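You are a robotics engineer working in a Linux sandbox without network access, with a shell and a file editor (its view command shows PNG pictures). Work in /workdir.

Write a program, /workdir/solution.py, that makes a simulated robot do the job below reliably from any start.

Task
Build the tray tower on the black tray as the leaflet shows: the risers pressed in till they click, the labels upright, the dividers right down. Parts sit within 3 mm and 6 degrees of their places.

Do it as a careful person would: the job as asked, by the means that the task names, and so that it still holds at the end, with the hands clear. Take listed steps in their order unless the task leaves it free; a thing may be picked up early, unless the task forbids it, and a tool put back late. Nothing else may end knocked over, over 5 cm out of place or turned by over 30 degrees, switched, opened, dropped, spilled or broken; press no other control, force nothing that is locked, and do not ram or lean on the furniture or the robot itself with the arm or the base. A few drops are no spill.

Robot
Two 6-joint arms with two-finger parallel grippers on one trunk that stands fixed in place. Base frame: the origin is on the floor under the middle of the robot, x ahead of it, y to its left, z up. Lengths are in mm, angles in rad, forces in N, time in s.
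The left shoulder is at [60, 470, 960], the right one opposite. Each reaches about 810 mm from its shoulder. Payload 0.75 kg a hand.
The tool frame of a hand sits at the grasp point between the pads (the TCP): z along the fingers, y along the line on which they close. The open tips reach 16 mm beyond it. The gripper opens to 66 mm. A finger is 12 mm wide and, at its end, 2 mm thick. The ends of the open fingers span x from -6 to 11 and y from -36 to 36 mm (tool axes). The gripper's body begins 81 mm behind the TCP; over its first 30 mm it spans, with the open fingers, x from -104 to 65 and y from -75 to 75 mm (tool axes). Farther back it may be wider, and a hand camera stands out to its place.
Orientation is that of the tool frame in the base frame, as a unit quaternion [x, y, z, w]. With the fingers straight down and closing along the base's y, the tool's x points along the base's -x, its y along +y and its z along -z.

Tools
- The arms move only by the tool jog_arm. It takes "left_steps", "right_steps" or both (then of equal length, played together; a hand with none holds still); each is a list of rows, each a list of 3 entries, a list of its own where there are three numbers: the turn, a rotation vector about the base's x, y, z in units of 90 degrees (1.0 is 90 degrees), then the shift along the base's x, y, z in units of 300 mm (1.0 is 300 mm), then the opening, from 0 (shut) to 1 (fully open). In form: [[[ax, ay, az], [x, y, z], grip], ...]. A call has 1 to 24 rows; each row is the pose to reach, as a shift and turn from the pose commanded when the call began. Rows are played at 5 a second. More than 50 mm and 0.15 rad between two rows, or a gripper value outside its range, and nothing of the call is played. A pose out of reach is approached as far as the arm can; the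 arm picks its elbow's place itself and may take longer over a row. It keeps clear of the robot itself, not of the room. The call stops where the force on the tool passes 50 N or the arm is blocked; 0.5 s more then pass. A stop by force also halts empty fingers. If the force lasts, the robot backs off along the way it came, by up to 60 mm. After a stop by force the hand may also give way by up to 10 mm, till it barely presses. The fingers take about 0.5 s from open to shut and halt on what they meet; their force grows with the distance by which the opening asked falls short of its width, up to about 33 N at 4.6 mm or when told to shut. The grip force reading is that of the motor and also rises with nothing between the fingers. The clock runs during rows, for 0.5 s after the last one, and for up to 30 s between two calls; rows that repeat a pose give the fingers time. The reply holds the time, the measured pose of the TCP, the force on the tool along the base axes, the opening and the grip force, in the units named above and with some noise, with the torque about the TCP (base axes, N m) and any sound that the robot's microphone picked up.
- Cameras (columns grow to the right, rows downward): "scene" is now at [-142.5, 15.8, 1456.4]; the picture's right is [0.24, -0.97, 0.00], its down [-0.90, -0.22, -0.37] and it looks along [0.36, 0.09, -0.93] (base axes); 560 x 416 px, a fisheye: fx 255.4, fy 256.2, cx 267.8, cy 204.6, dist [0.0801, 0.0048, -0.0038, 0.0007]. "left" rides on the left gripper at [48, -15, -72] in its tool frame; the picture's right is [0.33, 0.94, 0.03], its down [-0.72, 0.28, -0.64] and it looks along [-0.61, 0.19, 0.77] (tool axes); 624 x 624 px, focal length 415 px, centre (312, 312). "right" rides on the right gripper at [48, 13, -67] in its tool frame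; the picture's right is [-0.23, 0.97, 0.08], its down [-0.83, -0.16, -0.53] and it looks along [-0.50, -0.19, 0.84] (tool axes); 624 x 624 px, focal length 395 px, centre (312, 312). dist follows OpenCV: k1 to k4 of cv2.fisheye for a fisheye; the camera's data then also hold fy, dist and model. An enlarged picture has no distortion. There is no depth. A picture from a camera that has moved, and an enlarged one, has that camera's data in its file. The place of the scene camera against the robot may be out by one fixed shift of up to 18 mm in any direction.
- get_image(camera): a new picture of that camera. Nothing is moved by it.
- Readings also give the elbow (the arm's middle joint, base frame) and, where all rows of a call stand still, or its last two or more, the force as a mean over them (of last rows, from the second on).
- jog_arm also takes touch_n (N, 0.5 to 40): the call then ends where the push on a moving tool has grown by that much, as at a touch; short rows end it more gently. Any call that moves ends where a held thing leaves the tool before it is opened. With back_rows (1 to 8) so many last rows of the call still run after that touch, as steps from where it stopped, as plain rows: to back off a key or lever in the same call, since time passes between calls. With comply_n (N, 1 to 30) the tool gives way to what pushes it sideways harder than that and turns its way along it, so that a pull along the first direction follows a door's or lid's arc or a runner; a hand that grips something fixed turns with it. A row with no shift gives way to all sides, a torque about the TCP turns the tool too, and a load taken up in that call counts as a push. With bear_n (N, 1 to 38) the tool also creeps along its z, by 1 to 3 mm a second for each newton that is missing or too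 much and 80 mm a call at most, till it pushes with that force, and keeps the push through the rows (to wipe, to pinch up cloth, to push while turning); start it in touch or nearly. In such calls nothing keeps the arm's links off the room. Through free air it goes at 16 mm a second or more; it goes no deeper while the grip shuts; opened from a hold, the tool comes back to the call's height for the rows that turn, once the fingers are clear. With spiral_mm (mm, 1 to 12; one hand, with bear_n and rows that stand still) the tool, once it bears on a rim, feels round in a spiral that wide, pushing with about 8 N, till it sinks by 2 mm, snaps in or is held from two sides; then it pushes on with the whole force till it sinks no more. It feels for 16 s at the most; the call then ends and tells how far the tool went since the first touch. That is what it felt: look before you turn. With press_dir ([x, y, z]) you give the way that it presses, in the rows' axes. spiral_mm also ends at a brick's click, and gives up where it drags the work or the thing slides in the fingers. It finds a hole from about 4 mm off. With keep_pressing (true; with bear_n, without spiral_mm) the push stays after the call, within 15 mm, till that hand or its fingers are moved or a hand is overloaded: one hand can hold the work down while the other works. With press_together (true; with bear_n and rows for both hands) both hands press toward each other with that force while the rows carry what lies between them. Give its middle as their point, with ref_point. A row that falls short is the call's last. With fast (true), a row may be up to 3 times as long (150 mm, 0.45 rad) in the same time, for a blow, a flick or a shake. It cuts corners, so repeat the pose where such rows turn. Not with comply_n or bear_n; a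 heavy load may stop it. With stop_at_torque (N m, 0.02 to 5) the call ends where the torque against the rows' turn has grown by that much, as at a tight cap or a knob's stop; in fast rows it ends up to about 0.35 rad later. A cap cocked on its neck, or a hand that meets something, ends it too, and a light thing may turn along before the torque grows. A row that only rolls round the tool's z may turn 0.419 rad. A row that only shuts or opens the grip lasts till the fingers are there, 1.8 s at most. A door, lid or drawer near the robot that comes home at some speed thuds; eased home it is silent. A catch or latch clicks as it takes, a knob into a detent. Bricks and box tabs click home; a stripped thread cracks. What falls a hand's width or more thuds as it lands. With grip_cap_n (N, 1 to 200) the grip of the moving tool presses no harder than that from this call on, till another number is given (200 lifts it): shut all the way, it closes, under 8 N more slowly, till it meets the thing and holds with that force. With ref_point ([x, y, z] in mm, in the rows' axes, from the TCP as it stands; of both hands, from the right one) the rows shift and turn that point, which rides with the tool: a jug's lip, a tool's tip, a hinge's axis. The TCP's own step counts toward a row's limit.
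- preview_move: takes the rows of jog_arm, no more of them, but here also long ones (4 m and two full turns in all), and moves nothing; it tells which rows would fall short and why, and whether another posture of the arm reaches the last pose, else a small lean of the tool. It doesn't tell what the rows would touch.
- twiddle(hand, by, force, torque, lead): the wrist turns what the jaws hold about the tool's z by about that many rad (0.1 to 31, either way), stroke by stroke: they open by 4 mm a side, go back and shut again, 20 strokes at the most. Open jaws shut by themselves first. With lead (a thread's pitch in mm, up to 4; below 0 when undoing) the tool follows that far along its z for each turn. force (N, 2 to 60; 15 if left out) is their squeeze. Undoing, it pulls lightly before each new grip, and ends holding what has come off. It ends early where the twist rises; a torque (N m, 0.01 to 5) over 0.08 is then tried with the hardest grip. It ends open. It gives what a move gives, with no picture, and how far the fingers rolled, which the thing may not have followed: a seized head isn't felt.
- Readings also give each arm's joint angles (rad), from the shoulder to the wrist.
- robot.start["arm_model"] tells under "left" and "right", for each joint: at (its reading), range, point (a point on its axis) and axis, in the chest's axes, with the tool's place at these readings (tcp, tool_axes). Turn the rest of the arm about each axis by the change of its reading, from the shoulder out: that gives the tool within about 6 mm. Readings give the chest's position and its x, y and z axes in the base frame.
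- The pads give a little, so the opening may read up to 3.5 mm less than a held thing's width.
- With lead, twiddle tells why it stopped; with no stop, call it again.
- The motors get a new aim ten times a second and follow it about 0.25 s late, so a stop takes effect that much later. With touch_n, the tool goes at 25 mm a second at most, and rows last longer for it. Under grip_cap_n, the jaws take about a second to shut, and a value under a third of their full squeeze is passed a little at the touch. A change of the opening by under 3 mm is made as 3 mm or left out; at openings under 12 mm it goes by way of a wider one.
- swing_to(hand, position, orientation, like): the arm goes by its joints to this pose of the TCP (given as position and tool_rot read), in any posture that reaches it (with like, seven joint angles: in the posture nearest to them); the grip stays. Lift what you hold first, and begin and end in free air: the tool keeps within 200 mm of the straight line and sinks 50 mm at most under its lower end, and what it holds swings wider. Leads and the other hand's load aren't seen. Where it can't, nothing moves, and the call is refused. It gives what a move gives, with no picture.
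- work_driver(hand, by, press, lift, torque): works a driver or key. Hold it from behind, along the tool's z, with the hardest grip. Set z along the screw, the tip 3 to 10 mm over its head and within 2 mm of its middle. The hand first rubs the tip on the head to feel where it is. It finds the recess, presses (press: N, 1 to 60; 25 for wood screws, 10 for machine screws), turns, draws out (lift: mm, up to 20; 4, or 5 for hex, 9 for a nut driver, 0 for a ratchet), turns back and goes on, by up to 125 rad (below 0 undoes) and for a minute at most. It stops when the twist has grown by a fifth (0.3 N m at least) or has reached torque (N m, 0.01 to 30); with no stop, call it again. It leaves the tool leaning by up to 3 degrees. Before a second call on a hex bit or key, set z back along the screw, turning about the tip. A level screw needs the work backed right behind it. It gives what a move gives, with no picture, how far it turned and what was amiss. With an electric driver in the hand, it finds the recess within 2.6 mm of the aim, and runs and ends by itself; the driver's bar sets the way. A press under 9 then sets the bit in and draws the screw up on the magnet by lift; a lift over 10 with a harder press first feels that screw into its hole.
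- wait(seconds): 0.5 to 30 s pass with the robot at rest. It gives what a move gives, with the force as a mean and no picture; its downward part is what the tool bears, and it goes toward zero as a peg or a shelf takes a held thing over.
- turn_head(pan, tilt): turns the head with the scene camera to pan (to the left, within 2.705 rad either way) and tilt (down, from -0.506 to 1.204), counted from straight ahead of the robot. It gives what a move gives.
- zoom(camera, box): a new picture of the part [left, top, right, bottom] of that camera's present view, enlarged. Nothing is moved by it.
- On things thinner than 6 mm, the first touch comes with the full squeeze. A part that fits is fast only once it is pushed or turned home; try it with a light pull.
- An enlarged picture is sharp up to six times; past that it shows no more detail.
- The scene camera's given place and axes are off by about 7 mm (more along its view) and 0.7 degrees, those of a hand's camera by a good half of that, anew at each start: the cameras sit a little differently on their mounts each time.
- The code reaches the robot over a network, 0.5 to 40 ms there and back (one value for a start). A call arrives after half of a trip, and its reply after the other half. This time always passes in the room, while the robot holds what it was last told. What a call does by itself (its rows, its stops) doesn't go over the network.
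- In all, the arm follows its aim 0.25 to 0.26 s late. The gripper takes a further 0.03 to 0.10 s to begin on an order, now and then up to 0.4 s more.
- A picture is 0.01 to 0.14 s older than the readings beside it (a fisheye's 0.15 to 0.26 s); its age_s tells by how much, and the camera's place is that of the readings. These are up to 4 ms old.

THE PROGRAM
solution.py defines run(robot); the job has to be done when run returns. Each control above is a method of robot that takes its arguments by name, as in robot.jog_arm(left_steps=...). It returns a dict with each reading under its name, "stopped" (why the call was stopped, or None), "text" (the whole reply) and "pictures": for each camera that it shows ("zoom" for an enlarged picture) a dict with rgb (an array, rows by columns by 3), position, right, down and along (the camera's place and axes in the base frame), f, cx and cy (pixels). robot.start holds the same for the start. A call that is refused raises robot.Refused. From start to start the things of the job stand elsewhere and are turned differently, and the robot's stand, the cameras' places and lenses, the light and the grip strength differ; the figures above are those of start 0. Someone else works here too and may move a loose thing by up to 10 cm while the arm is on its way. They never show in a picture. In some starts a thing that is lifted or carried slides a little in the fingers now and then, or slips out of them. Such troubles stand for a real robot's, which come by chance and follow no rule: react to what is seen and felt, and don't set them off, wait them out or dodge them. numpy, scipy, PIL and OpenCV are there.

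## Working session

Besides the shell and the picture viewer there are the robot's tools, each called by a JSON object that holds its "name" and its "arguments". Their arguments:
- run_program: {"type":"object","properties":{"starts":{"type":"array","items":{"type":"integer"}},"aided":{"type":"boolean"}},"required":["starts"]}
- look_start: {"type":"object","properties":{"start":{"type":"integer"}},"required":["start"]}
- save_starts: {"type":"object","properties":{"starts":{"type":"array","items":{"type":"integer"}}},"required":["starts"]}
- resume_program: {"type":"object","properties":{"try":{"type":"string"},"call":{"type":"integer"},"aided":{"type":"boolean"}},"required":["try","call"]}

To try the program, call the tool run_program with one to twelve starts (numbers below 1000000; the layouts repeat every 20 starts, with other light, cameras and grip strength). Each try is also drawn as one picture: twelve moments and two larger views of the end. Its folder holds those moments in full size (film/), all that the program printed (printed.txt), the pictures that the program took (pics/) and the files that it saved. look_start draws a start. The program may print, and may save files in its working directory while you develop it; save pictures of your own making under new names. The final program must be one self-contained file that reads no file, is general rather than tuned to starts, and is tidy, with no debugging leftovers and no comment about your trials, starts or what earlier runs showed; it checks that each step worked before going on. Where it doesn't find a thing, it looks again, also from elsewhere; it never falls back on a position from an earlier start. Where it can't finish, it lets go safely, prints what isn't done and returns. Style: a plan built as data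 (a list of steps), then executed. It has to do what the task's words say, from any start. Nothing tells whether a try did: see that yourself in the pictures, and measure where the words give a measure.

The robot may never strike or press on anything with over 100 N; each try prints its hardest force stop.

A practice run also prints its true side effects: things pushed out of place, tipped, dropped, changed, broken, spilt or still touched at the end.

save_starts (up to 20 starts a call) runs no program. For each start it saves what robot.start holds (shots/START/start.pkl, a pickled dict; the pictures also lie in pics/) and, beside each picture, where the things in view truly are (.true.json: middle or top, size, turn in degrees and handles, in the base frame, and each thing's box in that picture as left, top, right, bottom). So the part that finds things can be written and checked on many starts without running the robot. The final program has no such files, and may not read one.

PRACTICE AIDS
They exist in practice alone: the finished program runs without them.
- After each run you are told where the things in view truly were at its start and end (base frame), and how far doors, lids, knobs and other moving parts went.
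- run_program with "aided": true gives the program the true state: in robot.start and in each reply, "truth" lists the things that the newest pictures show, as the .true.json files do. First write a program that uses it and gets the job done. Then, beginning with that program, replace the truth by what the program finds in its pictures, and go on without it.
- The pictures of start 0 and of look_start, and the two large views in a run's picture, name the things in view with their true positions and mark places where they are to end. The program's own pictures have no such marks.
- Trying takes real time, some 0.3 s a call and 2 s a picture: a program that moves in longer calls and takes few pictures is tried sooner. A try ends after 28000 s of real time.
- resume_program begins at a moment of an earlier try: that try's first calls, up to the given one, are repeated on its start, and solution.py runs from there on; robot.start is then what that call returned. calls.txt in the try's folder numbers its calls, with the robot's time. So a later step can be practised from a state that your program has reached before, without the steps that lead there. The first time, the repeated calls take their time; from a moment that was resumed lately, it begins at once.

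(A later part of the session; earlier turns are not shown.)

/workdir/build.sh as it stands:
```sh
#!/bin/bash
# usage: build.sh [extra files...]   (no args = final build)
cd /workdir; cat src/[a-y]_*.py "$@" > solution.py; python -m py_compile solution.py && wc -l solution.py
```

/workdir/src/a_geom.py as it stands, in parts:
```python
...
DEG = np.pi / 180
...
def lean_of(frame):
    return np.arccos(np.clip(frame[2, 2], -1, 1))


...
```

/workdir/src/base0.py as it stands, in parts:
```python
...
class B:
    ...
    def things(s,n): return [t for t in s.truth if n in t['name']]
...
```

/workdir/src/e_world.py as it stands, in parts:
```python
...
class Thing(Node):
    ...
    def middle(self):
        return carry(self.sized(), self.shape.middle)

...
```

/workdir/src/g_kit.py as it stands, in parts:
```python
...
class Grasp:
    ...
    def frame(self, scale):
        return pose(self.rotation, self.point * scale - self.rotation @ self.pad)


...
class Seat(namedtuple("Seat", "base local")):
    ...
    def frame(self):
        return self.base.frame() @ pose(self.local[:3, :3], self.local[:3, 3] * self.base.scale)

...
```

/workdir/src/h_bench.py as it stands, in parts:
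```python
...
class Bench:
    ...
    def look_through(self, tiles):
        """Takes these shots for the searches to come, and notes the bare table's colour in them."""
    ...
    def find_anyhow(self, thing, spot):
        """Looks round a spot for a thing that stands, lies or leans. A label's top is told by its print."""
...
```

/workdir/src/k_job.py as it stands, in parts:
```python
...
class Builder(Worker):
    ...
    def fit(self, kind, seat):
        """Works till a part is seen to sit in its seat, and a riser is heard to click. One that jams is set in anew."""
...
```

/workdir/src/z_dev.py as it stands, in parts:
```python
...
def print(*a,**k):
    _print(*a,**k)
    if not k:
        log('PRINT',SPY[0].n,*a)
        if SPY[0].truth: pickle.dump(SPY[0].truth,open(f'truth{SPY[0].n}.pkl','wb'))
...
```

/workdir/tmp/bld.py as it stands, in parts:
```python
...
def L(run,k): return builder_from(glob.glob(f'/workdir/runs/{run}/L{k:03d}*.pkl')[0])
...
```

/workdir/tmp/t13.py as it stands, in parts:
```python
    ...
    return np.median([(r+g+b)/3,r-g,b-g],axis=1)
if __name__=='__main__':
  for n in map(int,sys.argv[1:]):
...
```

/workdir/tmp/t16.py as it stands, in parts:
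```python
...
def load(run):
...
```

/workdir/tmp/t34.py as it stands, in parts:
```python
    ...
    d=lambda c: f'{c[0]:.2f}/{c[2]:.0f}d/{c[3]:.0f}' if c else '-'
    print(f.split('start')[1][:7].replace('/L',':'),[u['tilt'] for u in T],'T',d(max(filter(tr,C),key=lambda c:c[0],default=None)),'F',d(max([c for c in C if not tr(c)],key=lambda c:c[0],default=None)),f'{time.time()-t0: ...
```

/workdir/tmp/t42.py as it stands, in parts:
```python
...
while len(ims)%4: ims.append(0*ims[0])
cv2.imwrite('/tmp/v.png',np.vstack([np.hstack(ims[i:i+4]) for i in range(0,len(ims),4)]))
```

```bash
cd /workdir; export OMP_NUM_THREADS=1 OPENBLAS_NUM_THREADS=1; ./build.sh src/z_dev.py; cat tmp/smoke.py; cd tmp; (timeout 550 python smoke.py 3 > /tmp/o1.txt 2>&1 & timeout 550 python smoke.py 12 > /tmp/o2.txt 2>&1; wait); tail -n 8 /tmp/o1.txt /tmp/o2.txt | cut -c1-200
```

```text
2314 solution.py
"""offline flow test of solution.py: ideal arms, no hand pictures"""
import sys,os,pickle,traceback; sys.path.insert(0,'/workdir/tmp')
from fake import Fake
os.makedirs('/tmp/smoke'+sys.argv[1],exist_ok=True); os.chdir('/tmp/smoke'+sys.argv[1])
src=open('/workdir/solution.py').read(); i=src.find('# ======================= DEV'); i=len(src) if i<0 else i
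exec(compile(src[:i],'/workdir/solution.py','exec'))
observe=lambda *a,**k: []
Arm.find_fingers=lambda s: True
Arm.shoot=lambda s: B[0].bench.tiles[0]
exec(compile('\n'*src[:i].count('\n')+src[i:],'/workdir/solution.py','exec')); observe=lambda *a,**k: []
B=[]; _i=Builder.__init__
def init(s,r): B.append(s); _i(s,r)
Builder.__init__=init
_see=Worker.see
def see(s,arms,things):
    sh=s.bench.head.shoot; s.bench.head.shoot=lambda p: s.bench.tiles[0]
    try: _see(s,arms,things)
    finally: s.bench.head.shoot=sh
Worker.see=see
class Sim(Fake):
    def __init__(s,n):
        super().__init__(n); s.state={k:v for k,v in s.start.items() if k not in('pictures',)}; s.jogs=0
        s.T={h:pose(Rotation.from_quat(s.start[h+'_tool_rot']).as_matrix(),s.start[h+'_position']) for h in('left','right')}; s.q={}
    def jog_arm(s,**k):
        s.jogs+=1; (key,rows),=[(a,b) for a,b in k.items() if a.endswith('steps')]; h=key[:-6]; arm=B[0].arms[h=='right']; last=np.zeros((2,3))
        for r in rows:
            d=np.array(r[:2])-last; last=np.array(r[:2]); assert norm(d[1])*300<50.01 and 0<=r[2]<=1
        s.T[h]=nudged(s.T[h],np.r_[last[1]*300,last[0]*np.pi/2]); c=arm.chain.inverse(s.T[h]); s.q[h]=np.clip(s.q.get(h,arm.angles),c-Arm.STICTION,c+Arm.STICTION); T=arm.chain.forward(s.q[h])[0]
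        f=sys._getframe(); text=''
        while f:
            if f.f_code.co_name=='press' and f.f_locals['limit']>20: text='heard: snap'
            f=f.f_back
        s.state=dict(s.state,stopped=None,text=text,**{h+'_position':T[:3,3],h+'_tool_rot':Rotation.from_matrix(T[:3,:3]).as_quat(),h+'_grip_width':rows[-1][2]*66 or arm.grasp.width*(not any(x.name=='_s2' and x.line.startswith('self.grip(0)') for x in traceback.extract_stack()) or bool(arm.held))})
        return s.state
r=Sim(int(sys.argv[1])); run(r); print('jogs',r.jogs,file=sys.stderr)
import resource; print('peak MB',resource.getrusage(resource.RUSAGE_SELF).ru_maxrss//1024,file=sys.stderr)
==> /tmp/o1.txt <==
jogs 312
peak MB 318
The tower is built.
calls 335 real 31

==> /tmp/o2.txt <==
jogs 322
peak MB 306
The tower is built.
calls 345 real 44
```

```bash
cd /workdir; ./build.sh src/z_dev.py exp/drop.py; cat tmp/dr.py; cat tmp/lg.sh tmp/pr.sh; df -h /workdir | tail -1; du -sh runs
```

```text
2352 solution.py
"""per-drop summary"""
import sys,re,glob
AB={'slipped':'slip','not where':'lost','no grasp':'nograsp','to be seen':'unseen','missed':'missed','free way':'noway','stopped':'STOP','does not go':'noentry','GAVE':'GAVEUP','refused':'REFUSED','no hand':'nopress'}
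def num(s): return ','.join(str(round(float(x))) for x in s.split())
for d in sorted(glob.glob(f'/workdir/runs/{sys.argv[1]}*')):
    out=[]
    for i,l in enumerate(open(d+'/log.txt'),1):
        if l.startswith('=') or not out: out.append([f"{i}:"+(re.search(r'do (\w+)',l)[1][:3] if out else 'prep')])
        o=out[-1]
        if l.startswith('DROP'): o.append('DROP '+num(re.search(r'\[(.*)\]',l)[1]))
        elif l.startswith('PRINT'): o+=[v for k,v in AB.items() if k in l]
        elif ' fallen ' in l:
            if 'True' in l:
                m=re.search(r'est-true \[(.*?)\]',l); o.append(l.split()[1]+'@'+num(re.search(r'True \[(.*?)\]',l)[1])+(' d'+num(m[1]) if m else ''))
            elif o[-1].endswith('.'): o[-1]+='.'
            else: o.append(l.split()[1]+'.')
        elif len(o)>1 and l.startswith('>'): o+={'pick':'P','hand_over':'H','put':'U'}.get(l.split()[4],'')
    print(d.split('start')[1])
    for o in out:
        if len(o)>1: print('  ',' '.join(o))
#!/bin/bash
# lg.sh run from to : compact log
sed -n "$2,$3p" /workdir/runs/$1/log.txt | sed -E 's/ +/ /g; s/\[ /[/g; s/ \]/]/g; s/\. / /g; s/\.\]/]/g; s/ [0-9.]+s$//; s/^ \[[a-z ]+ true/ T/; s/ bear [0-9]+/ b/; s/ off / /; s/est-true/d/' | awk '/^ (b|T|grip|misfit) /{printf "%s;", $0; next} {printf "\n%s", $0}' | sed -E 's/ F \[[-0-9.]+ [-0-9.]+ ([-0-9.]+)\]/ F\1/g'
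#!/bin/bash
# pr.sh run k before after : log round the k-th PRINT
n=$(grep -n "^PRINT" /workdir/runs/$1/log.txt | sed -n "$2p" | cut -d: -f1); /workdir/tmp/lg.sh $1 $((n>$3?n-$3:1)) $((n+${4:-0})); echo
/dev/vda        252G   15G   68G  18% /
12G	runs
```

{"name": "run_program", "arguments": {"starts": [201,202,203,204,205,207,209,213], "aided": true}}

```text
start 201: the program ran to its end; ended at 1396 s after 930 calls; force stops 0; side effects: tw riser6 is still touched; tw riser5 was dropped, not set down; picture: runs/021_start201/film.png
truly, at the start (base frame, mm): memo tray middle [411.0, -52.0, 775.0], turned -104.0 degrees; memo tray middle [485.0, 182.0, 775.0], turned -100.0 degrees; pen tray middle [368.0, -285.0, 771.0], turned -103.0 degrees; label plate middle [423.0, 409.0, 775.0], turned 65.0 degrees; label plate middle [384.0, 427.0, 775.0], turned 65.0 degrees; long divider middle [382.0, -511.0, 775.0], turned -15.0 degrees; short divider middle [389.0, -486.0, 775.0], turned -15.0 degrees; short divider middle [402.0, -437.0, 775.0], turned -15.0 degrees; short divider middle [395.0, -461.0, 775.0], turned -15.0 degrees; tray riser middle [541.0, 358.0, 802.0], turned 8.0 degrees; tray riser middle [583.0, 349.0, 802.0], turned 149.0 degrees; tray riser middle [625.0, 340.0, 802.0], turned 2.0 degrees; tray riser middle [666.0, 331.0, 802.0], turned -6.0 degrees; tray riser middle [533.0, 319.0, 802.0], turned -95.0 degrees; tray riser middle [574.0, 310.0, 802.0], turned -7.0 degrees; tray riser middle [616.0, 300.0, 802.0], turned 41.0 degrees
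truly, at the end (base frame, mm): memo tray middle [410.0, -49.0, 775.0], turned -104.0 degrees; memo tray middle [411.0, -47.0, 867.0], turned -105.0 degrees; pen tray middle [368.0, -285.0, 771.0], turned -103.0 degrees; label plate middle [290.0, -18.0, 773.0], turned 76.0 degrees; label plate middle [291.0, -16.0, 865.0], turned 75.0 degrees; long divider middle [382.0, -511.0, 775.0], turned -15.0 degrees; short divider middle [389.0, -486.0, 775.0], turned -15.0 degrees; short divider middle [402.0, -437.0, 775.0], turned -15.0 degrees; short divider middle [395.0, -461.0, 775.0], turned -15.0 degrees; tray riser middle [527.0, 27.0, 909.0], turned 20.0 degrees; tray riser middle [301.0, -124.0, 817.0], turned -63.0 degrees; tray riser middle [353.0, -58.0, 878.0], turned -32.0 degrees; leaflet middle [697.0, -93.0, 886.0], turned -101.0 degrees; oblong stamp middle [434.0, 730.0, 784.0], turned -108.0 degrees; round stamp middle [454.0, 655.0, 784.0], turned -126.0 degrees; divider holder middle [392.0, -474.0, 761.0], turned -105.0 degrees
GAVE UP riser
GAVE UP riser
GAVE UP pen tray
calls 930 real 1962

start 202: the program ran to its end; ended at 1287 s after 1009 calls; force stops 0; side effects: tw divider2 was dropped, not set down; picture: runs/021_start202/film.png
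truly, at the start (base frame, mm): memo tray middle [438.0, -58.0, 776.0], turned -125.0 degrees; memo tray middle [445.0, 177.0, 776.0], turned -104.0 degrees; pen tray middle [377.0, -297.0, 773.0], turned -102.0 degrees; label plate middle [478.0, 380.0, 776.0], turned 103.0 degrees; label plate middle [514.0, 388.0, 776.0], turned 103.0 degrees; long divider middle [427.0, -433.0, 776.0], turned -7.0 degrees; short divider middle [424.0, -455.0, 776.0], turned -7.0 degrees; short divider middle [421.0, -477.0, 776.0], turned -7.0 degrees; short divider middle [418.0, -499.0, 776.0], turned -7.0 degrees; tray riser middle [657.0, 339.0, 800.0], turned 75.0 degrees; round stamp middle [445.0, 731.0, 789.0], turned -126.0 degrees; oblong stamp middle [422.0, 663.0, 789.0], turned -127.0 degrees; round stamp middle [467.0, 636.0, 789.0], turned -104.0 degrees; oblong stamp middle [517.0, 760.0, 789.0], turned -130.0 degrees; oblong stamp middle [402.0, 515.0, 789.0], turned -101.0 degrees; round stamp middle [557.0, 702.0, 789.0], turned -66.0 degrees
truly, at the end (base frame, mm): memo tray middle [433.0, -50.0, 776.0], turned -128.0 degrees; memo tray middle [433.0, -50.0, 856.0], turned -128.0 degrees; pen tray middle [435.0, -53.0, 933.0], turned -128.0 degrees; label plate middle [347.0, 17.0, 774.0], turned 52.0 degrees; label plate middle [347.0, 16.0, 855.0], turned -128.0 degrees; long divider middle [435.0, -53.0, 935.0], turned -38.0 degrees; short divider middle [435.0, -54.0, 935.0], turned 52.0 degrees; short divider middle [508.0, -189.0, 771.0], turned 33.0 degrees; short divider middle [476.0, -85.0, 935.0], turned 52.0 degrees; tray riser middle [444.0, -171.0, 893.0], turned -120.0 degrees; tray riser middle [318.0, -73.0, 893.0], turned 22.0 degrees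; tray riser middle [426.0, 66.0, 894.0], turned 124.0 degrees; tray riser middle [444.0, -170.0, 813.0], turned -144.0 degrees; oblong stamp middle [422.0, 663.0, 789.0], turned -127.0 degrees; round stamp middle [445.0, 731.0, 789.0], turned -126.0 degrees; round stamp middle [467.0, 636.0, 789.0], turned -104.0 degrees
GAVE UP short divider
calls 1009 real 2106

start 203: the program ran to its end; ended at 1300 s after 1011 calls; force stops 0; side effects: none; picture: runs/021_start203/film.png
truly, at the start (base frame, mm): memo tray middle [432.0, -38.0, 768.0], turned -102.0 degrees; memo tray middle [342.0, -261.0, 768.0], turned 79.0 degrees; pen tray middle [444.0, 194.0, 764.0], turned 94.0 degrees; label plate middle [410.0, 364.0, 768.0], turned 62.0 degrees; label plate middle [443.0, 347.0, 768.0], turned 62.0 degrees; long divider middle [344.0, -413.0, 768.0], turned -12.0 degrees; short divider middle [340.0, -435.0, 768.0], turned -12.0 degrees; short divider middle [335.0, -457.0, 768.0], turned -12.0 degrees; short divider middle [331.0, -479.0, 768.0], turned -12.0 degrees; tray riser middle [524.0, 429.0, 791.0], turned 27.0 degrees; tray riser middle [554.0, 407.0, 791.0], turned -70.0 degrees; tray riser middle [584.0, 386.0, 791.0], turned 97.0 degrees; tray riser middle [614.0, 364.0, 791.0], turned -32.0 degrees; tray riser middle [504.0, 400.0, 791.0], turned 39.0 degrees; tray riser middle [534.0, 379.0, 791.0], turned 147.0 degrees; tray riser middle [564.0, 357.0, 791.0], turned 55.0 degrees
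truly, at the end (base frame, mm): memo tray middle [431.0, -37.0, 768.0], turned -102.0 degrees; memo tray middle [430.0, -37.0, 847.0], turned -102.0 degrees; pen tray middle [433.0, -38.0, 923.0], turned 78.0 degrees; label plate middle [438.0, 295.0, 750.0], turned 10.0 degrees; label plate middle [325.0, -14.0, 845.0], turned -102.0 degrees; long divider middle [432.0, -38.0, 925.0], turned 168.0 degrees; short divider middle [433.0, -39.0, 925.0], turned -102.0 degrees; short divider middle [382.0, -27.0, 925.0], turned -102.0 degrees; short divider middle [483.0, -50.0, 925.0], turned -102.0 degrees; tray riser middle [375.0, 64.0, 884.0], turned -24.0 degrees; tray riser middle [338.0, -107.0, 884.0], turned -84.0 degrees; tray riser middle [529.0, 31.0, 884.0], turned 92.0 degrees; tray riser middle [376.0, 65.0, 804.0], turned -2.0 degrees; tray riser middle [492.0, -140.0, 804.0], turned 30.0 degrees; tray riser middle [492.0, -140.0, 884.0], turned -79.0 degrees; tray riser middle [339.0, -106.0, 804.0], turned -157.0 degrees
GAVE UP green label
calls 1011 real 2144

start 204: the program ran to its end; ended at 1611 s after 1178 calls; force stops 0; side effects: none; picture: runs/021_start204/film.png
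truly, at the start (base frame, mm): memo tray middle [485.0, -164.0, 772.0], turned -103.0 degrees; memo tray middle [526.0, 77.0, 772.0], turned -104.0 degrees; pen tray middle [436.0, -397.0, 768.0], turned -103.0 degrees; label plate middle [486.0, 263.0, 772.0], turned 72.0 degrees; label plate middle [445.0, 276.0, 772.0], turned 72.0 degrees; long divider middle [396.0, -586.0, 772.0], turned -12.0 degrees; short divider middle [401.0, -561.0, 772.0], turned -12.0 degrees; short divider middle [406.0, -536.0, 772.0], turned -12.0 degrees; short divider middle [390.0, -611.0, 772.0], turned -12.0 degrees; tray riser middle [582.0, 308.0, 800.0], turned 173.0 degrees; tray riser middle [620.0, 288.0, 800.0], turned -160.0 degrees; tray riser middle [657.0, 268.0, 800.0], turned 3.0 degrees; tray riser middle [695.0, 247.0, 800.0], turned 45.0 degrees; tray riser middle [563.0, 272.0, 800.0], turned 62.0 degrees; tray riser middle [600.0, 252.0, 800.0], turned 124.0 degrees; tray riser middle [638.0, 232.0, 800.0], turned -83.0 degrees
truly, at the end (base frame, mm): memo tray middle [485.0, -161.0, 772.0], turned -103.0 degrees; memo tray middle [484.0, -161.0, 864.0], turned -103.0 degrees; pen tray middle [488.0, -162.0, 952.0], turned -103.0 degrees; label plate middle [363.0, -133.0, 770.0], turned -103.0 degrees; label plate middle [363.0, -133.0, 862.0], turned 77.0 degrees; long divider middle [488.0, -162.0, 954.0], turned 167.0 degrees; short divider middle [429.0, -148.0, 954.0], turned 77.0 degrees; short divider middle [487.0, -163.0, 954.0], turned -103.0 degrees; short divider middle [547.0, -176.0, 954.0], turned -103.0 degrees; tray riser middle [600.0, -85.0, 815.0], turned 115.0 degrees; tray riser middle [600.0, -85.0, 907.0], turned -85.0 degrees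; tray riser middle [553.0, -282.0, 907.0], turned 57.0 degrees; tray riser middle [423.0, -43.0, 815.0], turned -115.0 degrees; tray riser middle [653.0, 142.0, 758.0], turned 172.0 degrees; divider holder middle [398.0, -574.0, 759.0], turned -102.0 degrees
GAVE UP riser
calls 1178 real 2440

start 205: the program ran to its end; ended at 1422 s after 1053 calls; force stops 0; side effects: tw riser5 was dropped, not set down; picture: runs/021_start205/film.png
truly, at the start (base frame, mm): memo tray middle [458.0, 83.0, 772.0], turned -86.0 degrees; memo tray middle [482.0, -194.0, 772.0], turned -73.0 degrees; pen tray middle [427.0, 310.0, 769.0], turned -86.0 degrees; label plate middle [320.0, 500.0, 772.0], turned 117.0 degrees; label plate middle [286.0, 484.0, 772.0], turned 117.0 degrees; long divider middle [617.0, -283.0, 767.0], turned 11.0 degrees; short divider middle [614.0, -319.0, 772.0], turned 11.0 degrees; short divider middle [618.0, -341.0, 772.0], turned 11.0 degrees; short divider middle [622.0, -363.0, 772.0], turned 11.0 degrees; tray riser middle [407.0, 476.0, 796.0], turned 124.0 degrees; tray riser middle [441.0, 491.0, 796.0], turned 113.0 degrees; tray riser middle [475.0, 505.0, 796.0], turned 39.0 degrees; tray riser middle [509.0, 520.0, 796.0], turned 114.0 degrees; tray riser middle [421.0, 444.0, 796.0], turned 114.0 degrees; tray riser middle [455.0, 458.0, 796.0], turned 162.0 degrees; tray riser middle [489.0, 473.0, 796.0], turned 114.0 degrees
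truly, at the end (base frame, mm): memo tray middle [459.0, 81.0, 772.0], turned -86.0 degrees; memo tray middle [459.0, 80.0, 852.0], turned -86.0 degrees; pen tray middle [462.0, 80.0, 928.0], turned -86.0 degrees; label plate middle [351.0, 72.0, 771.0], turned 95.0 degrees; label plate middle [376.0, 454.0, 755.0], turned -61.0 degrees; long divider middle [462.0, 80.0, 930.0], turned -176.0 degrees; short divider middle [410.0, 76.0, 930.0], turned 94.0 degrees; short divider middle [514.0, 84.0, 930.0], turned 95.0 degrees; short divider middle [463.0, 80.0, 930.0], turned 94.0 degrees; tray riser middle [390.0, -13.0, 889.0], turned 14.0 degrees; tray riser middle [534.0, 174.0, 889.0], turned 2.0 degrees; tray riser middle [488.0, 200.0, 760.0], turned -149.0 degrees; tray riser middle [547.0, -1.0, 889.0], turned -49.0 degrees; tray riser middle [547.0, 0.0, 809.0], turned -31.0 degrees; round stamp middle [177.0, 685.0, 785.0], turned -74.0 degrees; oblong stamp middle [175.0, 753.0, 785.0], turned -16.0 degrees
GAVE UP red label
GAVE UP riser
calls 1053 real 2183

start 207: the program ran to its end; ended at 2523 s after 1514 calls; force stops 0; side effects: none; picture: runs/021_start207/film.png
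truly, at the start (base frame, mm): memo tray middle [533.0, -168.0, 772.0], turned -102.0 degrees; memo tray middle [468.0, -386.0, 772.0], turned 82.0 degrees; pen tray middle [545.0, 107.0, 768.0], turned 71.0 degrees; label plate middle [482.0, 308.0, 772.0], turned 100.0 degrees; label plate middle [521.0, 314.0, 772.0], turned 100.0 degrees; long divider middle [547.0, -542.0, 772.0], turned -15.0 degrees; short divider middle [540.0, -565.0, 772.0], turned -15.0 degrees; short divider middle [534.0, -588.0, 772.0], turned -15.0 degrees; short divider middle [528.0, -611.0, 772.0], turned -15.0 degrees; tray riser middle [597.0, 291.0, 797.0], turned -13.0 degrees; tray riser middle [603.0, 254.0, 797.0], turned 14.0 degrees; oblong stamp middle [493.0, 595.0, 783.0], turned -50.0 degrees; round stamp middle [559.0, 700.0, 783.0], turned -39.0 degrees; round stamp middle [539.0, 532.0, 783.0], turned -130.0 degrees; round stamp middle [581.0, 592.0, 783.0], turned -107.0 degrees; oblong stamp middle [622.0, 699.0, 783.0], turned -147.0 degrees
truly, at the end (base frame, mm): memo tray middle [536.0, -170.0, 772.0], turned -105.0 degrees; memo tray middle [536.0, -170.0, 857.0], turned -105.0 degrees; pen tray middle [527.0, -196.0, 914.0], turned 90.0 degrees; label plate middle [425.0, -141.0, 770.0], turned -106.0 degrees; label plate middle [424.0, -140.0, 855.0], turned 75.0 degrees; long divider middle [527.0, -195.0, 916.0], turned -3.0 degrees; short divider middle [527.0, -195.0, 916.0], turned 90.0 degrees; short divider middle [472.0, -192.0, 922.0], turned 90.0 degrees; short divider middle [337.0, -121.0, 766.0], turned -106.0 degrees; tray riser middle [433.0, -241.0, 896.0], turned -169.0 degrees; tray riser middle [434.0, -240.0, 811.0], turned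 144.0 degrees; tray riser middle [645.0, -102.0, 896.0], turned 151.0 degrees; tray riser middle [677.0, 197.0, 758.0], turned -16.0 degrees
GAVE UP riser
GAVE UP short divider
GAVE UP long divider
GAVE UP short divider
GAVE UP short divider
calls 1514 real 3606

start 209: the program ran to its end; ended at 1253 s after 1005 calls; force stops 1, the hardest at 56 N; side effects: none; picture: runs/021_start209/film.png
truly, at the start (base frame, mm): memo tray middle [437.0, -53.0, 768.0], turned -89.0 degrees; memo tray middle [432.0, 180.0, 768.0], turned 91.0 degrees; pen tray middle [498.0, -287.0, 764.0], turned -84.0 degrees; label plate middle [340.0, 352.0, 768.0], turned 73.0 degrees; label plate middle [379.0, 340.0, 768.0], turned 73.0 degrees; long divider middle [564.0, -448.0, 768.0], turned 5.0 degrees; tray riser middle [444.0, 420.0, 794.0], turned 51.0 degrees; tray riser middle [485.0, 423.0, 794.0], turned 94.0 degrees; tray riser middle [525.0, 426.0, 794.0], turned -59.0 degrees; tray riser middle [566.0, 429.0, 794.0], turned -8.0 degrees; tray riser middle [447.0, 381.0, 794.0], turned -162.0 degrees; tray riser middle [487.0, 384.0, 794.0], turned -127.0 degrees; tray riser middle [528.0, 387.0, 794.0], turned -2.0 degrees; tray riser middle [569.0, 390.0, 794.0], turned -122.0 degrees; riser holder middle [506.0, 405.0, 761.0], turned -86.0 degrees; label holder middle [359.0, 346.0, 755.0], turned -107.0 degrees
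truly, at the end (base frame, mm): memo tray middle [436.0, -51.0, 768.0], turned -89.0 degrees; memo tray middle [436.0, -51.0, 856.0], turned -89.0 degrees; pen tray middle [439.0, -51.0, 939.0], turned -89.0 degrees; label plate middle [317.0, -52.0, 766.0], turned 91.0 degrees; label plate middle [317.0, -52.0, 854.0], turned 90.0 degrees; long divider middle [439.0, -51.0, 941.0], turned 0.0 degrees; short divider middle [382.0, -51.0, 941.0], turned 91.0 degrees; short divider middle [595.0, -419.0, 749.0], turned 4.0 degrees; short divider middle [439.0, -50.0, 941.0], turned 91.0 degrees; tray riser middle [352.0, 44.0, 896.0], turned -4.0 degrees; tray riser middle [525.0, 46.0, 896.0], turned 120.0 degrees; tray riser middle [352.0, 44.0, 808.0], turned -116.0 degrees; tray riser middle [353.0, -148.0, 896.0], turned -40.0 degrees; tray riser middle [527.0, -147.0, 896.0], turned 85.0 degrees; tray riser middle [525.0, 46.0, 808.0], turned -123.0 degrees; round stamp middle [276.0, 778.0, 779.0], turned -49.0 degrees
GAVE UP short divider
calls 1005 real 2086

start 213: the program ran to its end; ended at 1933 s after 1375 calls; force stops 0; side effects: tw label0 was dropped, not set down; picture: runs/021_start213/film.png
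truly, at the start (base frame, mm): memo tray middle [449.0, -43.0, 774.0], turned -94.0 degrees; memo tray middle [461.0, 207.0, 774.0], turned -105.0 degrees; pen tray middle [387.0, -298.0, 770.0], turned -94.0 degrees; label plate middle [478.0, 398.0, 774.0], turned 67.0 degrees; label plate middle [516.0, 382.0, 774.0], turned 67.0 degrees; long divider middle [353.0, -434.0, 774.0], turned 3.0 degrees; short divider middle [354.0, -459.0, 774.0], turned 3.0 degrees; short divider middle [355.0, -484.0, 774.0], turned 3.0 degrees; short divider middle [356.0, -508.0, 774.0], turned 3.0 degrees; tray riser middle [595.0, 385.0, 800.0], turned 89.0 degrees; tray riser middle [636.0, 384.0, 800.0], turned 89.0 degrees; tray riser middle [677.0, 384.0, 800.0], turned 162.0 degrees; tray riser middle [719.0, 384.0, 800.0], turned 89.0 degrees; tray riser middle [594.0, 345.0, 800.0], turned -11.0 degrees; tray riser middle [636.0, 345.0, 800.0], turned 89.0 degrees; tray riser middle [677.0, 345.0, 800.0], turned -11.0 degrees
truly, at the end (base frame, mm): memo tray middle [448.0, -41.0, 774.0], turned -94.0 degrees; memo tray middle [449.0, -41.0, 863.0], turned -94.0 degrees; pen tray middle [452.0, -41.0, 948.0], turned -94.0 degrees; label plate middle [328.0, -32.0, 772.0], turned -95.0 degrees; long divider middle [477.0, -303.0, 768.0], turned 178.0 degrees; short divider middle [372.0, -43.0, 952.0], turned 80.0 degrees; short divider middle [296.0, 51.0, 768.0], turned -95.0 degrees; short divider middle [452.0, -42.0, 950.0], turned -94.0 degrees; tray riser middle [357.0, -132.0, 904.0], turned 74.0 degrees; tray riser middle [547.0, 49.0, 904.0], turned 135.0 degrees; tray riser middle [532.0, -146.0, 904.0], turned -35.0 degrees; tray riser middle [678.0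, 224.0, 760.0], turned -17.0 degrees; oblong stamp middle [421.0, 708.0, 784.0], turned -116.0 degrees; round stamp middle [429.0, 628.0, 784.0], turned -84.0 degrees; round stamp middle [430.0, 797.0, 784.0], turned -115.0 degrees; oblong stamp middle [423.0, 534.0, 784.0], turned -82.0 degrees
GAVE UP red label
GAVE UP riser
GAVE UP long divider
GAVE UP short divider
GAVE UP short divider
calls 1375 real 3279
```

```bash
cd /workdir; python tmp/dr.py 021 | cut -c1-330
```

```text
201
   36:red DROP 414,151,843 slip L014@443,195,761 d-6,2,2 P H U
   109:ris DROP 467,116,868 slip L031@462,156,763 d-5,3,-2 P H U
   211:ris DROP 660,337,844 slip L051. L052@659,335,801 d-7,4,-1 P U
   336:gre DROP 425,191,911 slip L077@430,225,756 d-7,2,1 P H U
   395:ris DROP 522,-94,954 slip L091@568,-198,810 d92,-28,-7 P missed L094.. L096@563,-202,789 d87,-32,-28 P missed L099..... L104@575,-42,763 d-5,-6,3 P U
   529:ris DROP 358,-89,959 slip L122@667,82,790 d87,118,30 L123@528,-100,895 d52,70,-14 P lost L125@576,-207,801 d99,-37,-16 P lost L128.. L130@342,-70,836 d-16,-4,-20 P U noway GAVEUP
   580:ris unseen unseen unseen unseen GAVEUP
   593:pen noway P noway P noway P noway GAVEUP
202
   99:ris DROP 634,178,838 slip L028.. L030@706,224,765 d6,-2,1 P H U
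   162:ris DROP 568,209,861 slip L044@582,271,764 d6,-2,0 P U
   212:ris DROP 601,392,827 slip L054@599,391,800 d6,-3,0 P U
   291:red DROP 524,385,822 slip L071@484,378,771 d6,-2,-1 nograsp L072@484,377,771 d6,-3,-1 nograsp P H U
   352:ris DROP 579,326,896 slip L086@588,387,815 d6,-2,-2 P U
   511:pen DROP 369,-303,880 slip L118@384,-297,773 d5,-2,0 P U
   560:lon DROP 465,-350,908 slip L129@438,-370,760 d5,-2,1 P H U
   659:sho DROP 495,-130,984 slip L150@514,-191,773 d6,-2,2 P U
   712:sho nograsp nograsp nograsp nograsp GAVEUP
203
   36:gre DROP 435,236,821 slip L014@434,298,751 d-4,3,2 nograsp nograsp nograsp GAVEUP
   62:ris DROP 560,358,824 slip L017@560,359,792 d-4,2,1 P U
   108:ris DROP 606,237,849 slip L028@607,245,757 d-4,3,2 P H U
   235:blu DROP 339,-257,881 slip L056@337,-259,769 d-4,3,1 P U
   298:red DROP 438,352,816 slip L068@409,368,763 d-3,3,0 nograsp P H U
   422:ris DROP 553,408,839 slip L095@550,409,792 d-4,3,1 P U
   502:pen DROP 499,107,964 slip L113@503,172,765 d-4,3,1 P U
   584:sho DROP 453,-229,977 slip L131@438,-289,763 d-5,3,1 P U
   638:sho DROP 336,-434,811 slip L141@335,-433,769 d-6,3,1 nograsp P U
204
   36:red DROP 484,263,817 slip L013@471,269,770 d-2,1,2 nograsp P H U
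   227:ris DROP 557,209,862 slip L057@553,277,800 d-3,2,0 P U
   280:blu DROP 530,77,891 slip L068@524,82,774 d-3,2,2 P H U
   337:gre DROP 382,143,810 slip L082@352,132,754 d-3,2,1 P lost L085@379,105,753 d-20,6,0 P H U
   422:ris DROP 536,282,827 slip L101@533,282,801 d-21,6,1 P H U
   480:ris DROP 639,136,861 slip L115@632,150,759 d-54,-99,-41 P U
   532:ris DROP 543,18,919 slip L126@524,79,759 d-20,7,1 P U
   587:ris nograsp nograsp nograsp nograsp GAVEUP
   665:sho DROP 423,-164,994 slip L151...... L157@459,-337,767 d-18,7,1 P U
205
   36:gre DROP 372,114,811 slip L014@399,186,767 d0,-4,0 P U
   159:ris DROP 537,460,890 slip L039@513,515,797 d3,-5,0 P U
   211:ris DROP 437,383,852 slip L050@424,440,796 d2,-5,0 P U
   330:red DROP 398,329,887 slip L074@379,450,755 d3,-4,0 nograsp nograsp nograsp GAVEUP
   427:ris DROP 465,98,933 slip L092@568,138,902 d34,-36,12 P lost L094@488,195,761 d0,-5,1 P U
   486:ris nograsp L102@488,195,761 d0,-5,1 nograsp nograsp L103@488,195,761 d0,-5,2 nograsp GAVEUP
   501:pen DROP 410,309,875 slip L107@428,306,769 d1,-4,0 P U
   550:lon DROP 591,-131,916 slip L118@579,-158,756 d-5,-5,1 P H U
   690:sho DROP 621,-290,844 slip L149@617,-348,773 d-4,-6,1 nograsp P H U
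207
   36:gre DROP 498,285,874 slip L014@486,306,772 d0,-3,1 P H U
   95:ris DROP 552,305,843 slip L028@593,289,799 d0,-3,2 P H U
   249:ris DROP 716,307,819 slip L061@712,308,797 d0,-5,0 P U
   298:blu DROP 465,-387,885 slip L072@463,-388,772 d-5,-3,0 P U
   367:red DROP 517,278,845 slip L086@433,298,760 d-1,-3,0 P H U
   560:ris DROP 675,162,869 slip L130@676,192,758 d-1,-5,0 nograsp nograsp nograsp GAVEUP
   661:sho DROP 557,-548,856 slip L151@528,-590,771 d-7,-3,-1 P U
   749:sho lost U lost U lost U lost GAVEUP
   808:lon unseen L182@525,-199,916 d-4,-5,0 nograsp nograsp nograsp GAVEUP
   822:sho unseen L183.................... L203@536,-356,766 d-5,-5,0 L204................. P U lost L225........ L233@662,257,761 d133,451,-155 U lost L235................... U lost GAVEUP
   920:sho unseen unseen unseen unseen GAVEUP
209
   36:gre DROP 393,109,820 slip L014@401,175,767 d-5,-1,1 P U
   87:ris DROP 540,273,870 slip L025@585,350,757 d-7,0,3 P H U
   147:ris DROP 578,375,913 slip L039@551,421,802 d-6,0,2 P U
   200:ris DROP 571,372,843 slip L050@542,431,804 d-5,-1,2 P U
   324:red DROP 349,2,949 slip L075. L076@463,81,752 d-4,-1,3 P H U
   421:ris DROP 525,342,858 slip L097.. L099@437,251,756 d-5,-2,2 P U
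   476:ris DROP 438,384,840 slip L109@437,385,795 d-6,-2,2 P U
   663:sho DROP 597,-423,877 slip L148@592,-422,752 d-3,-3,3 P STOP P U
   729:sho nograsp nograsp nograsp nograsp GAVEUP
213
   36:gre DROP 354,-1,819 slip L014@406,90,758 d-7,0,3 P H U
   273:red DROP 495,208,893 slip L066.... L070@516,235,774 d-1,-23,-10 P lost L072....................... L095@313,-464,796 d-15,-432,24 P missed L098..... L103@406,-455,776 d78,-423,4 P U lost GAVEUP
   404:ris DROP 659,203,889 slip L120@686,242,763 d12,-142,-38 P U
   486:ris nograsp L135@671,226,762 d124,176,-53 nograsp nograsp nograsp GAVEUP
   500:pen DROP 367,-303,878 slip L139@382,-299,771 d-5,0,1 P U
   551:lon lost U lost U lost U lost GAVEUP
   699:sho unseen L169@373,-482,774 d17,2,0 P U lost L175. L176@364,-39,950 d-6,0,2 H U lost L181@364,-41,953 d-7,-1,2 U lost GAVEUP
   755:sho DROP 356,-507,821 slip L185@355,-507,775 d-4,1,1 P U
   848:sho DROP 367,-42,987 slip L201@375,-44,931 d3,-1,-21 nograsp nograsp nograsp GAVEUP
```

```bash
cd /workdir/tmp; export OMP_NUM_THREADS=1 OPENBLAS_NUM_THREADS=1
cat > t43.py <<'E'
"""two-view find_anyhow on given dumps, drawn (crop round the result); states pickled for planning tests"""
from bld import *
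_m=Bench.merit; C=[]
def m(s,look,shot):
    v=_m(s,look,shot); t=look.things[0]
    if not C or C[-1][3] is not look: C.append([[],t.middle(),lean_of(t.frame())/DEG,look])
    C[-1][0].append(v); return v
Bench.merit=m
def found(run,a):
    r,k=a.split(':'); B=L(f'{run}_start{r}',int(k)); t=B.seen[0]; b=B.bench
    b.colour=np.array([130.,130,130]); b.look_through(B.shots); C.clear()
    e=B.shots[0][1].frame(); b.find_anyhow(t,e[:3,3]+e[:3,2]*270); C.sort(key=lambda c:-np.prod(c[0])); return B,t
if __name__=='__main__':
  ims=[]
  for a in sys.argv[2:]:
    t0=time.time(); B,t=found(sys.argv[1],a)
    print(a,t.name,f'{time.time()-t0:.0f}s',*[f'{np.round(c[0],2)}/{c[2]:.0f}d@{c[1].round()}' for c in C[:3]])
    for v,c in B.shots:
        im=np.ascontiguousarray(np.uint8(255*(v.rgb[:,:,::-1]/255)**.7))
        for s in C[0][3].fit.sights if C else []:
            if s.view is v:
                for p,f in zip(s.pixels,s.found): cv2.circle(im,tuple(np.int32(p*16)),12,(0,255,0) if f else (0,0,255),-1,cv2.LINE_AA,4)
        im=cv2.resize(im[20:480,82:542],(330,330),interpolation=cv2.INTER_AREA); cv2.putText(im,a,(4,20),0,.7,(255,0,255),2); ims.append(im)
  while len(ims)%6: ims.append(0*ims[0])
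  cv2.imwrite('/tmp/v.png',np.vstack([np.hstack(ims[i:i+6]) for i in range(0,len(ims),6)]))
E
python t43.py 021 202:150 203:14 204:115 205:74 205:94 207:130 209:148 213:120 202:71
```

```text
202:150 short divider 6s [0.71 0.87]/0d@[ 514. -191.  773.] [0.67 0.88]/0d@[ 514. -191.  771.] [0.83 0.57]/9d@[ 515. -192.  770.]
203:14 green label 3s [0.92 0.85]/89d@[434. 298. 751.] [0.92 0.83]/90d@[434. 298. 751.] [0.92 0.83]/91d@[434. 298. 751.]
204:115 riser 6s [0.77 0.8 ]/89d@[632. 150. 759.] [0.64 0.71]/93d@[633. 149. 757.] [0.63 0.7 ]/93d@[633. 150. 758.]
205:74 red label 3s [0.91 0.85]/92d@[379. 450. 755.] [0.91 0.82]/88d@[379. 450. 755.] [0.91 0.82]/92d@[379. 450. 755.]
205:94 riser 11s [0.79 0.82]/89d@[489. 195. 762.] [0.79 0.82]/88d@[488. 195. 761.] [0.78 0.82]/88d@[488. 195. 760.]
207:130 riser 7s [0.87 0.74]/89d@[676. 192. 759.] [0.87 0.74]/88d@[676. 192. 758.] [0.87 0.72]/89d@[676. 192. 759.]
209:148 short divider 7s [0.87 0.88]/89d@[ 592. -422.  752.] [0.8  0.84]/91d@[ 592. -422.  752.] [0.71 0.82]/90d@[ 591. -423.  750.]
213:120 riser 7s [0.54 0.75]/88d@[686. 242. 763.] [0.6  0.59]/86d@[683. 243. 768.] [0.62 0.55]/79d@[685. 242. 764.]
202:71 red label 3s [0.86 0.85]/84d@[484. 378. 771.] [0.86 0.85]/84d@[484. 378. 771.] [0.86 0.85]/96d@[484. 378. 771.]
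```

View /tmp/v.png

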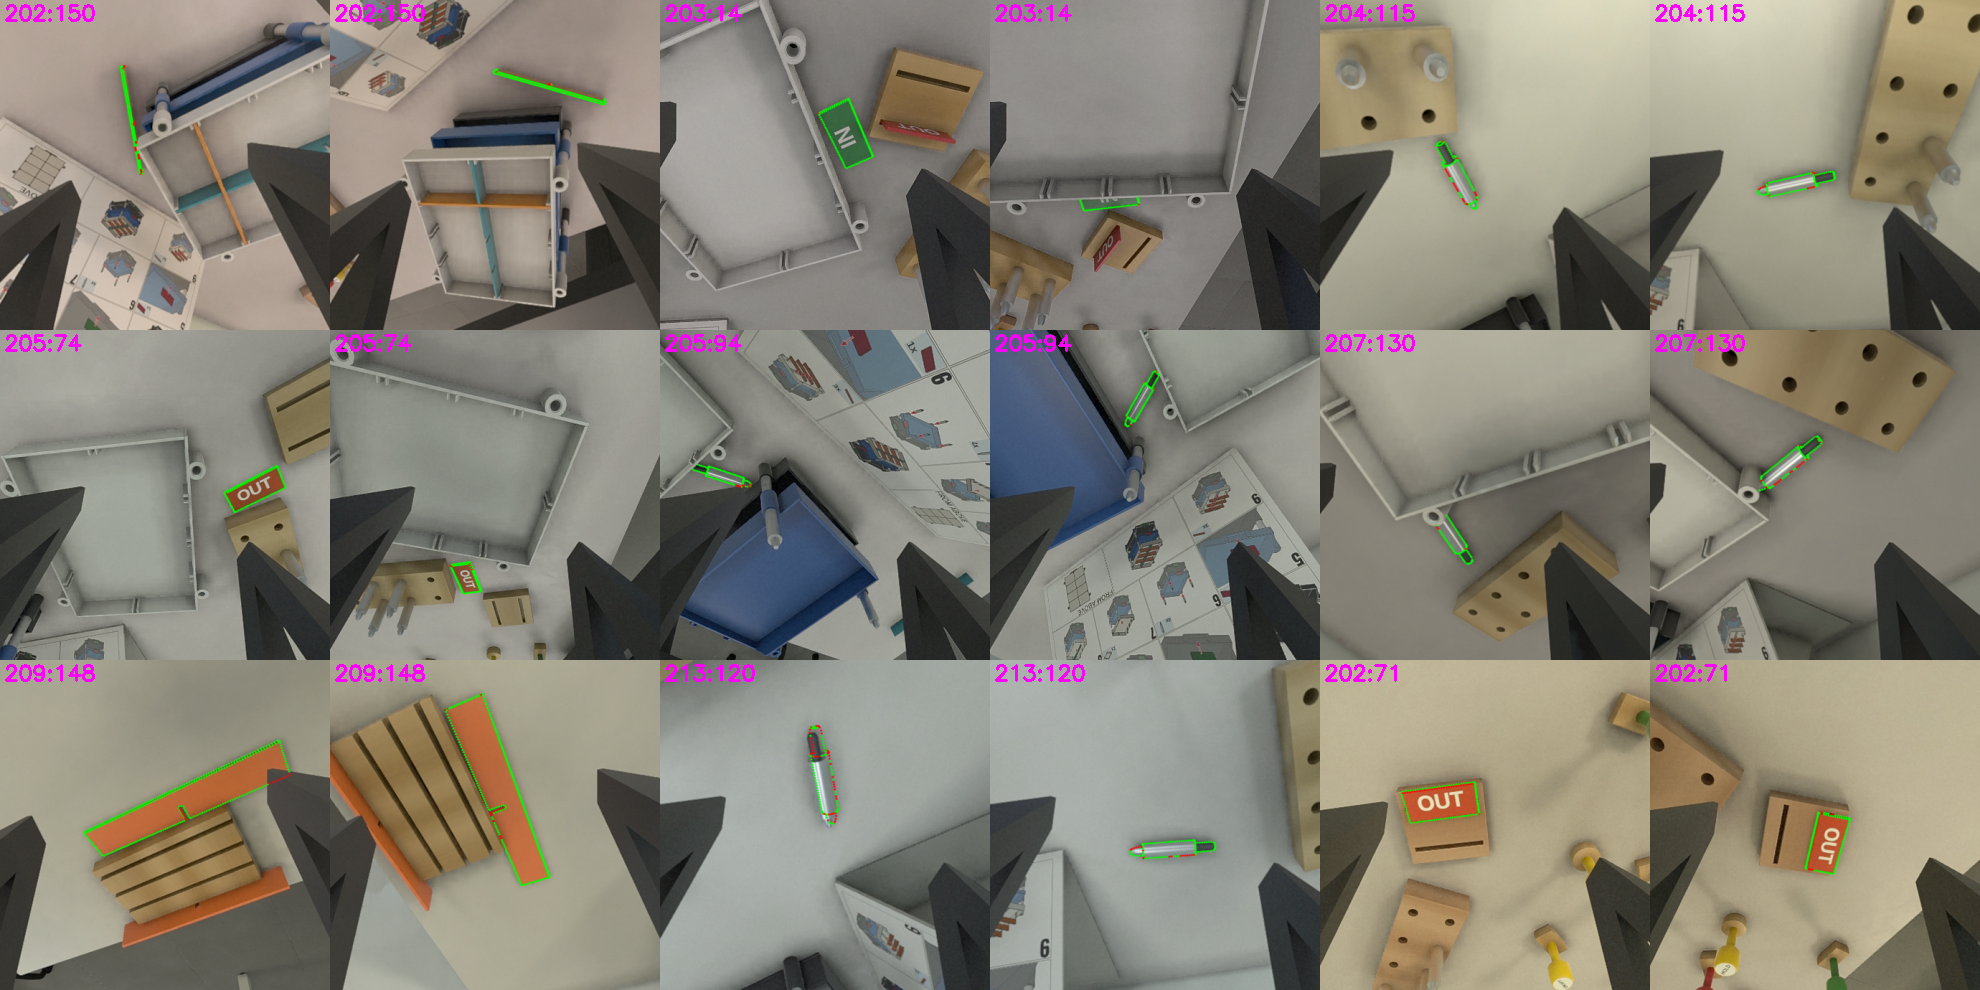

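```bash
cd /workdir/tmp; export OMP_NUM_THREADS=1 OPENBLAS_NUM_THREADS=1
python t43.py 021 201:91 201:122 201:123 201:130 205:92 213:66 213:70 213:95 213:103 201:51 209:75 204:151
python - <<'E'
import json,glob
seen=set()
for f in sorted(glob.glob('/workdir/shots/*/pics/*.true.json'))[:60]:
    T=json.load(open(f)); T=T if isinstance(T,list) else T.get('things',T)
    o={t['name']:t['size'] for t in T if 'holder' in t['name'] or 'long' in t['name']}
    k=f.split('/')[3]
    if len(o)>2 and k not in seen: seen.add(k); print(k,o)
E
```

```text
201:91 riser 11s [0.53 0.7 ]/44d@[ 553. -189.  811.] [0.55 0.67]/29d@[ 560. -171.  802.] [0.59 0.61]/36d@[ 568. -182.  786.]
201:122 riser 7s [0.49 0.68]/1d@[613.  40. 804.] [0.6 0.5]/45d@[ 528. -101.  894.] [0.42 0.61]/40d@[544. -85. 895.]
201:123 riser 6s [0.63 0.53]/44d@[ 528. -101.  895.] [0.32 0.66]/49d@[531. -87. 907.] [0.43 0.48]/4d@[534. -89. 884.]
201:130 riser 13s [0.65 0.57]/51d@[342. -70. 836.] [0.51 0.7 ]/91d@[353. -66. 857.] [0.48 0.58]/91d@[354. -65. 853.]
205:92 riser 11s [0.36 0.58]/29d@[557.  57. 917.] [0.75 0.23]/40d@[601.  19. 853.] [0.25 0.57]/2d@[602.  75. 868.]
213:66 red label 3s [0.36 0.46]/0d@[506. 252. 781.] [0.37 0.26]/3d@[495. 250. 769.] [0.34 0.28]/4d@[495. 250. 769.]
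213:70 red label 3s [0.43 0.83]/0d@[516. 235. 774.] [0.4  0.85]/0d@[516. 235. 775.] [0.44 0.5 ]/0d@[504. 240. 768.]
213:95 red label 3s [0.5  0.68]/64d@[ 313. -464.  796.] [0.46 0.66]/74d@[ 313. -474.  769.] [0.55 0.55]/64d@[ 341. -463.  796.]
213:103 red label 2s [0.34 0.19]/52d@[ 432. -446.  781.] [0.38 0.15]/84d@[ 422. -451.  783.] [0.19 0.25]/5d@[ 437. -484.  770.]
201:51 riser 6s [0.73 0.43]/1d@[659. 335. 803.] [0.37 0.55]/37d@[681. 320. 793.] [0.68 0.27]/3d@[578. 357. 801.]
209:75 red label 2s [0.14 0.27]/1d@[409.  74. 853.] [0.14 0.23]/90d@[418.  64. 821.] [0.06 0.4 ]/5d@[412.  72. 853.]
204:151 short divider 2s [0.18 0.14]/27d@[ 471. -303. 1017.] [0.28 0.09]/51d@[ 460. -305.  989.] [0.1  0.08]/87d@[ 460. -306.  993.]
```

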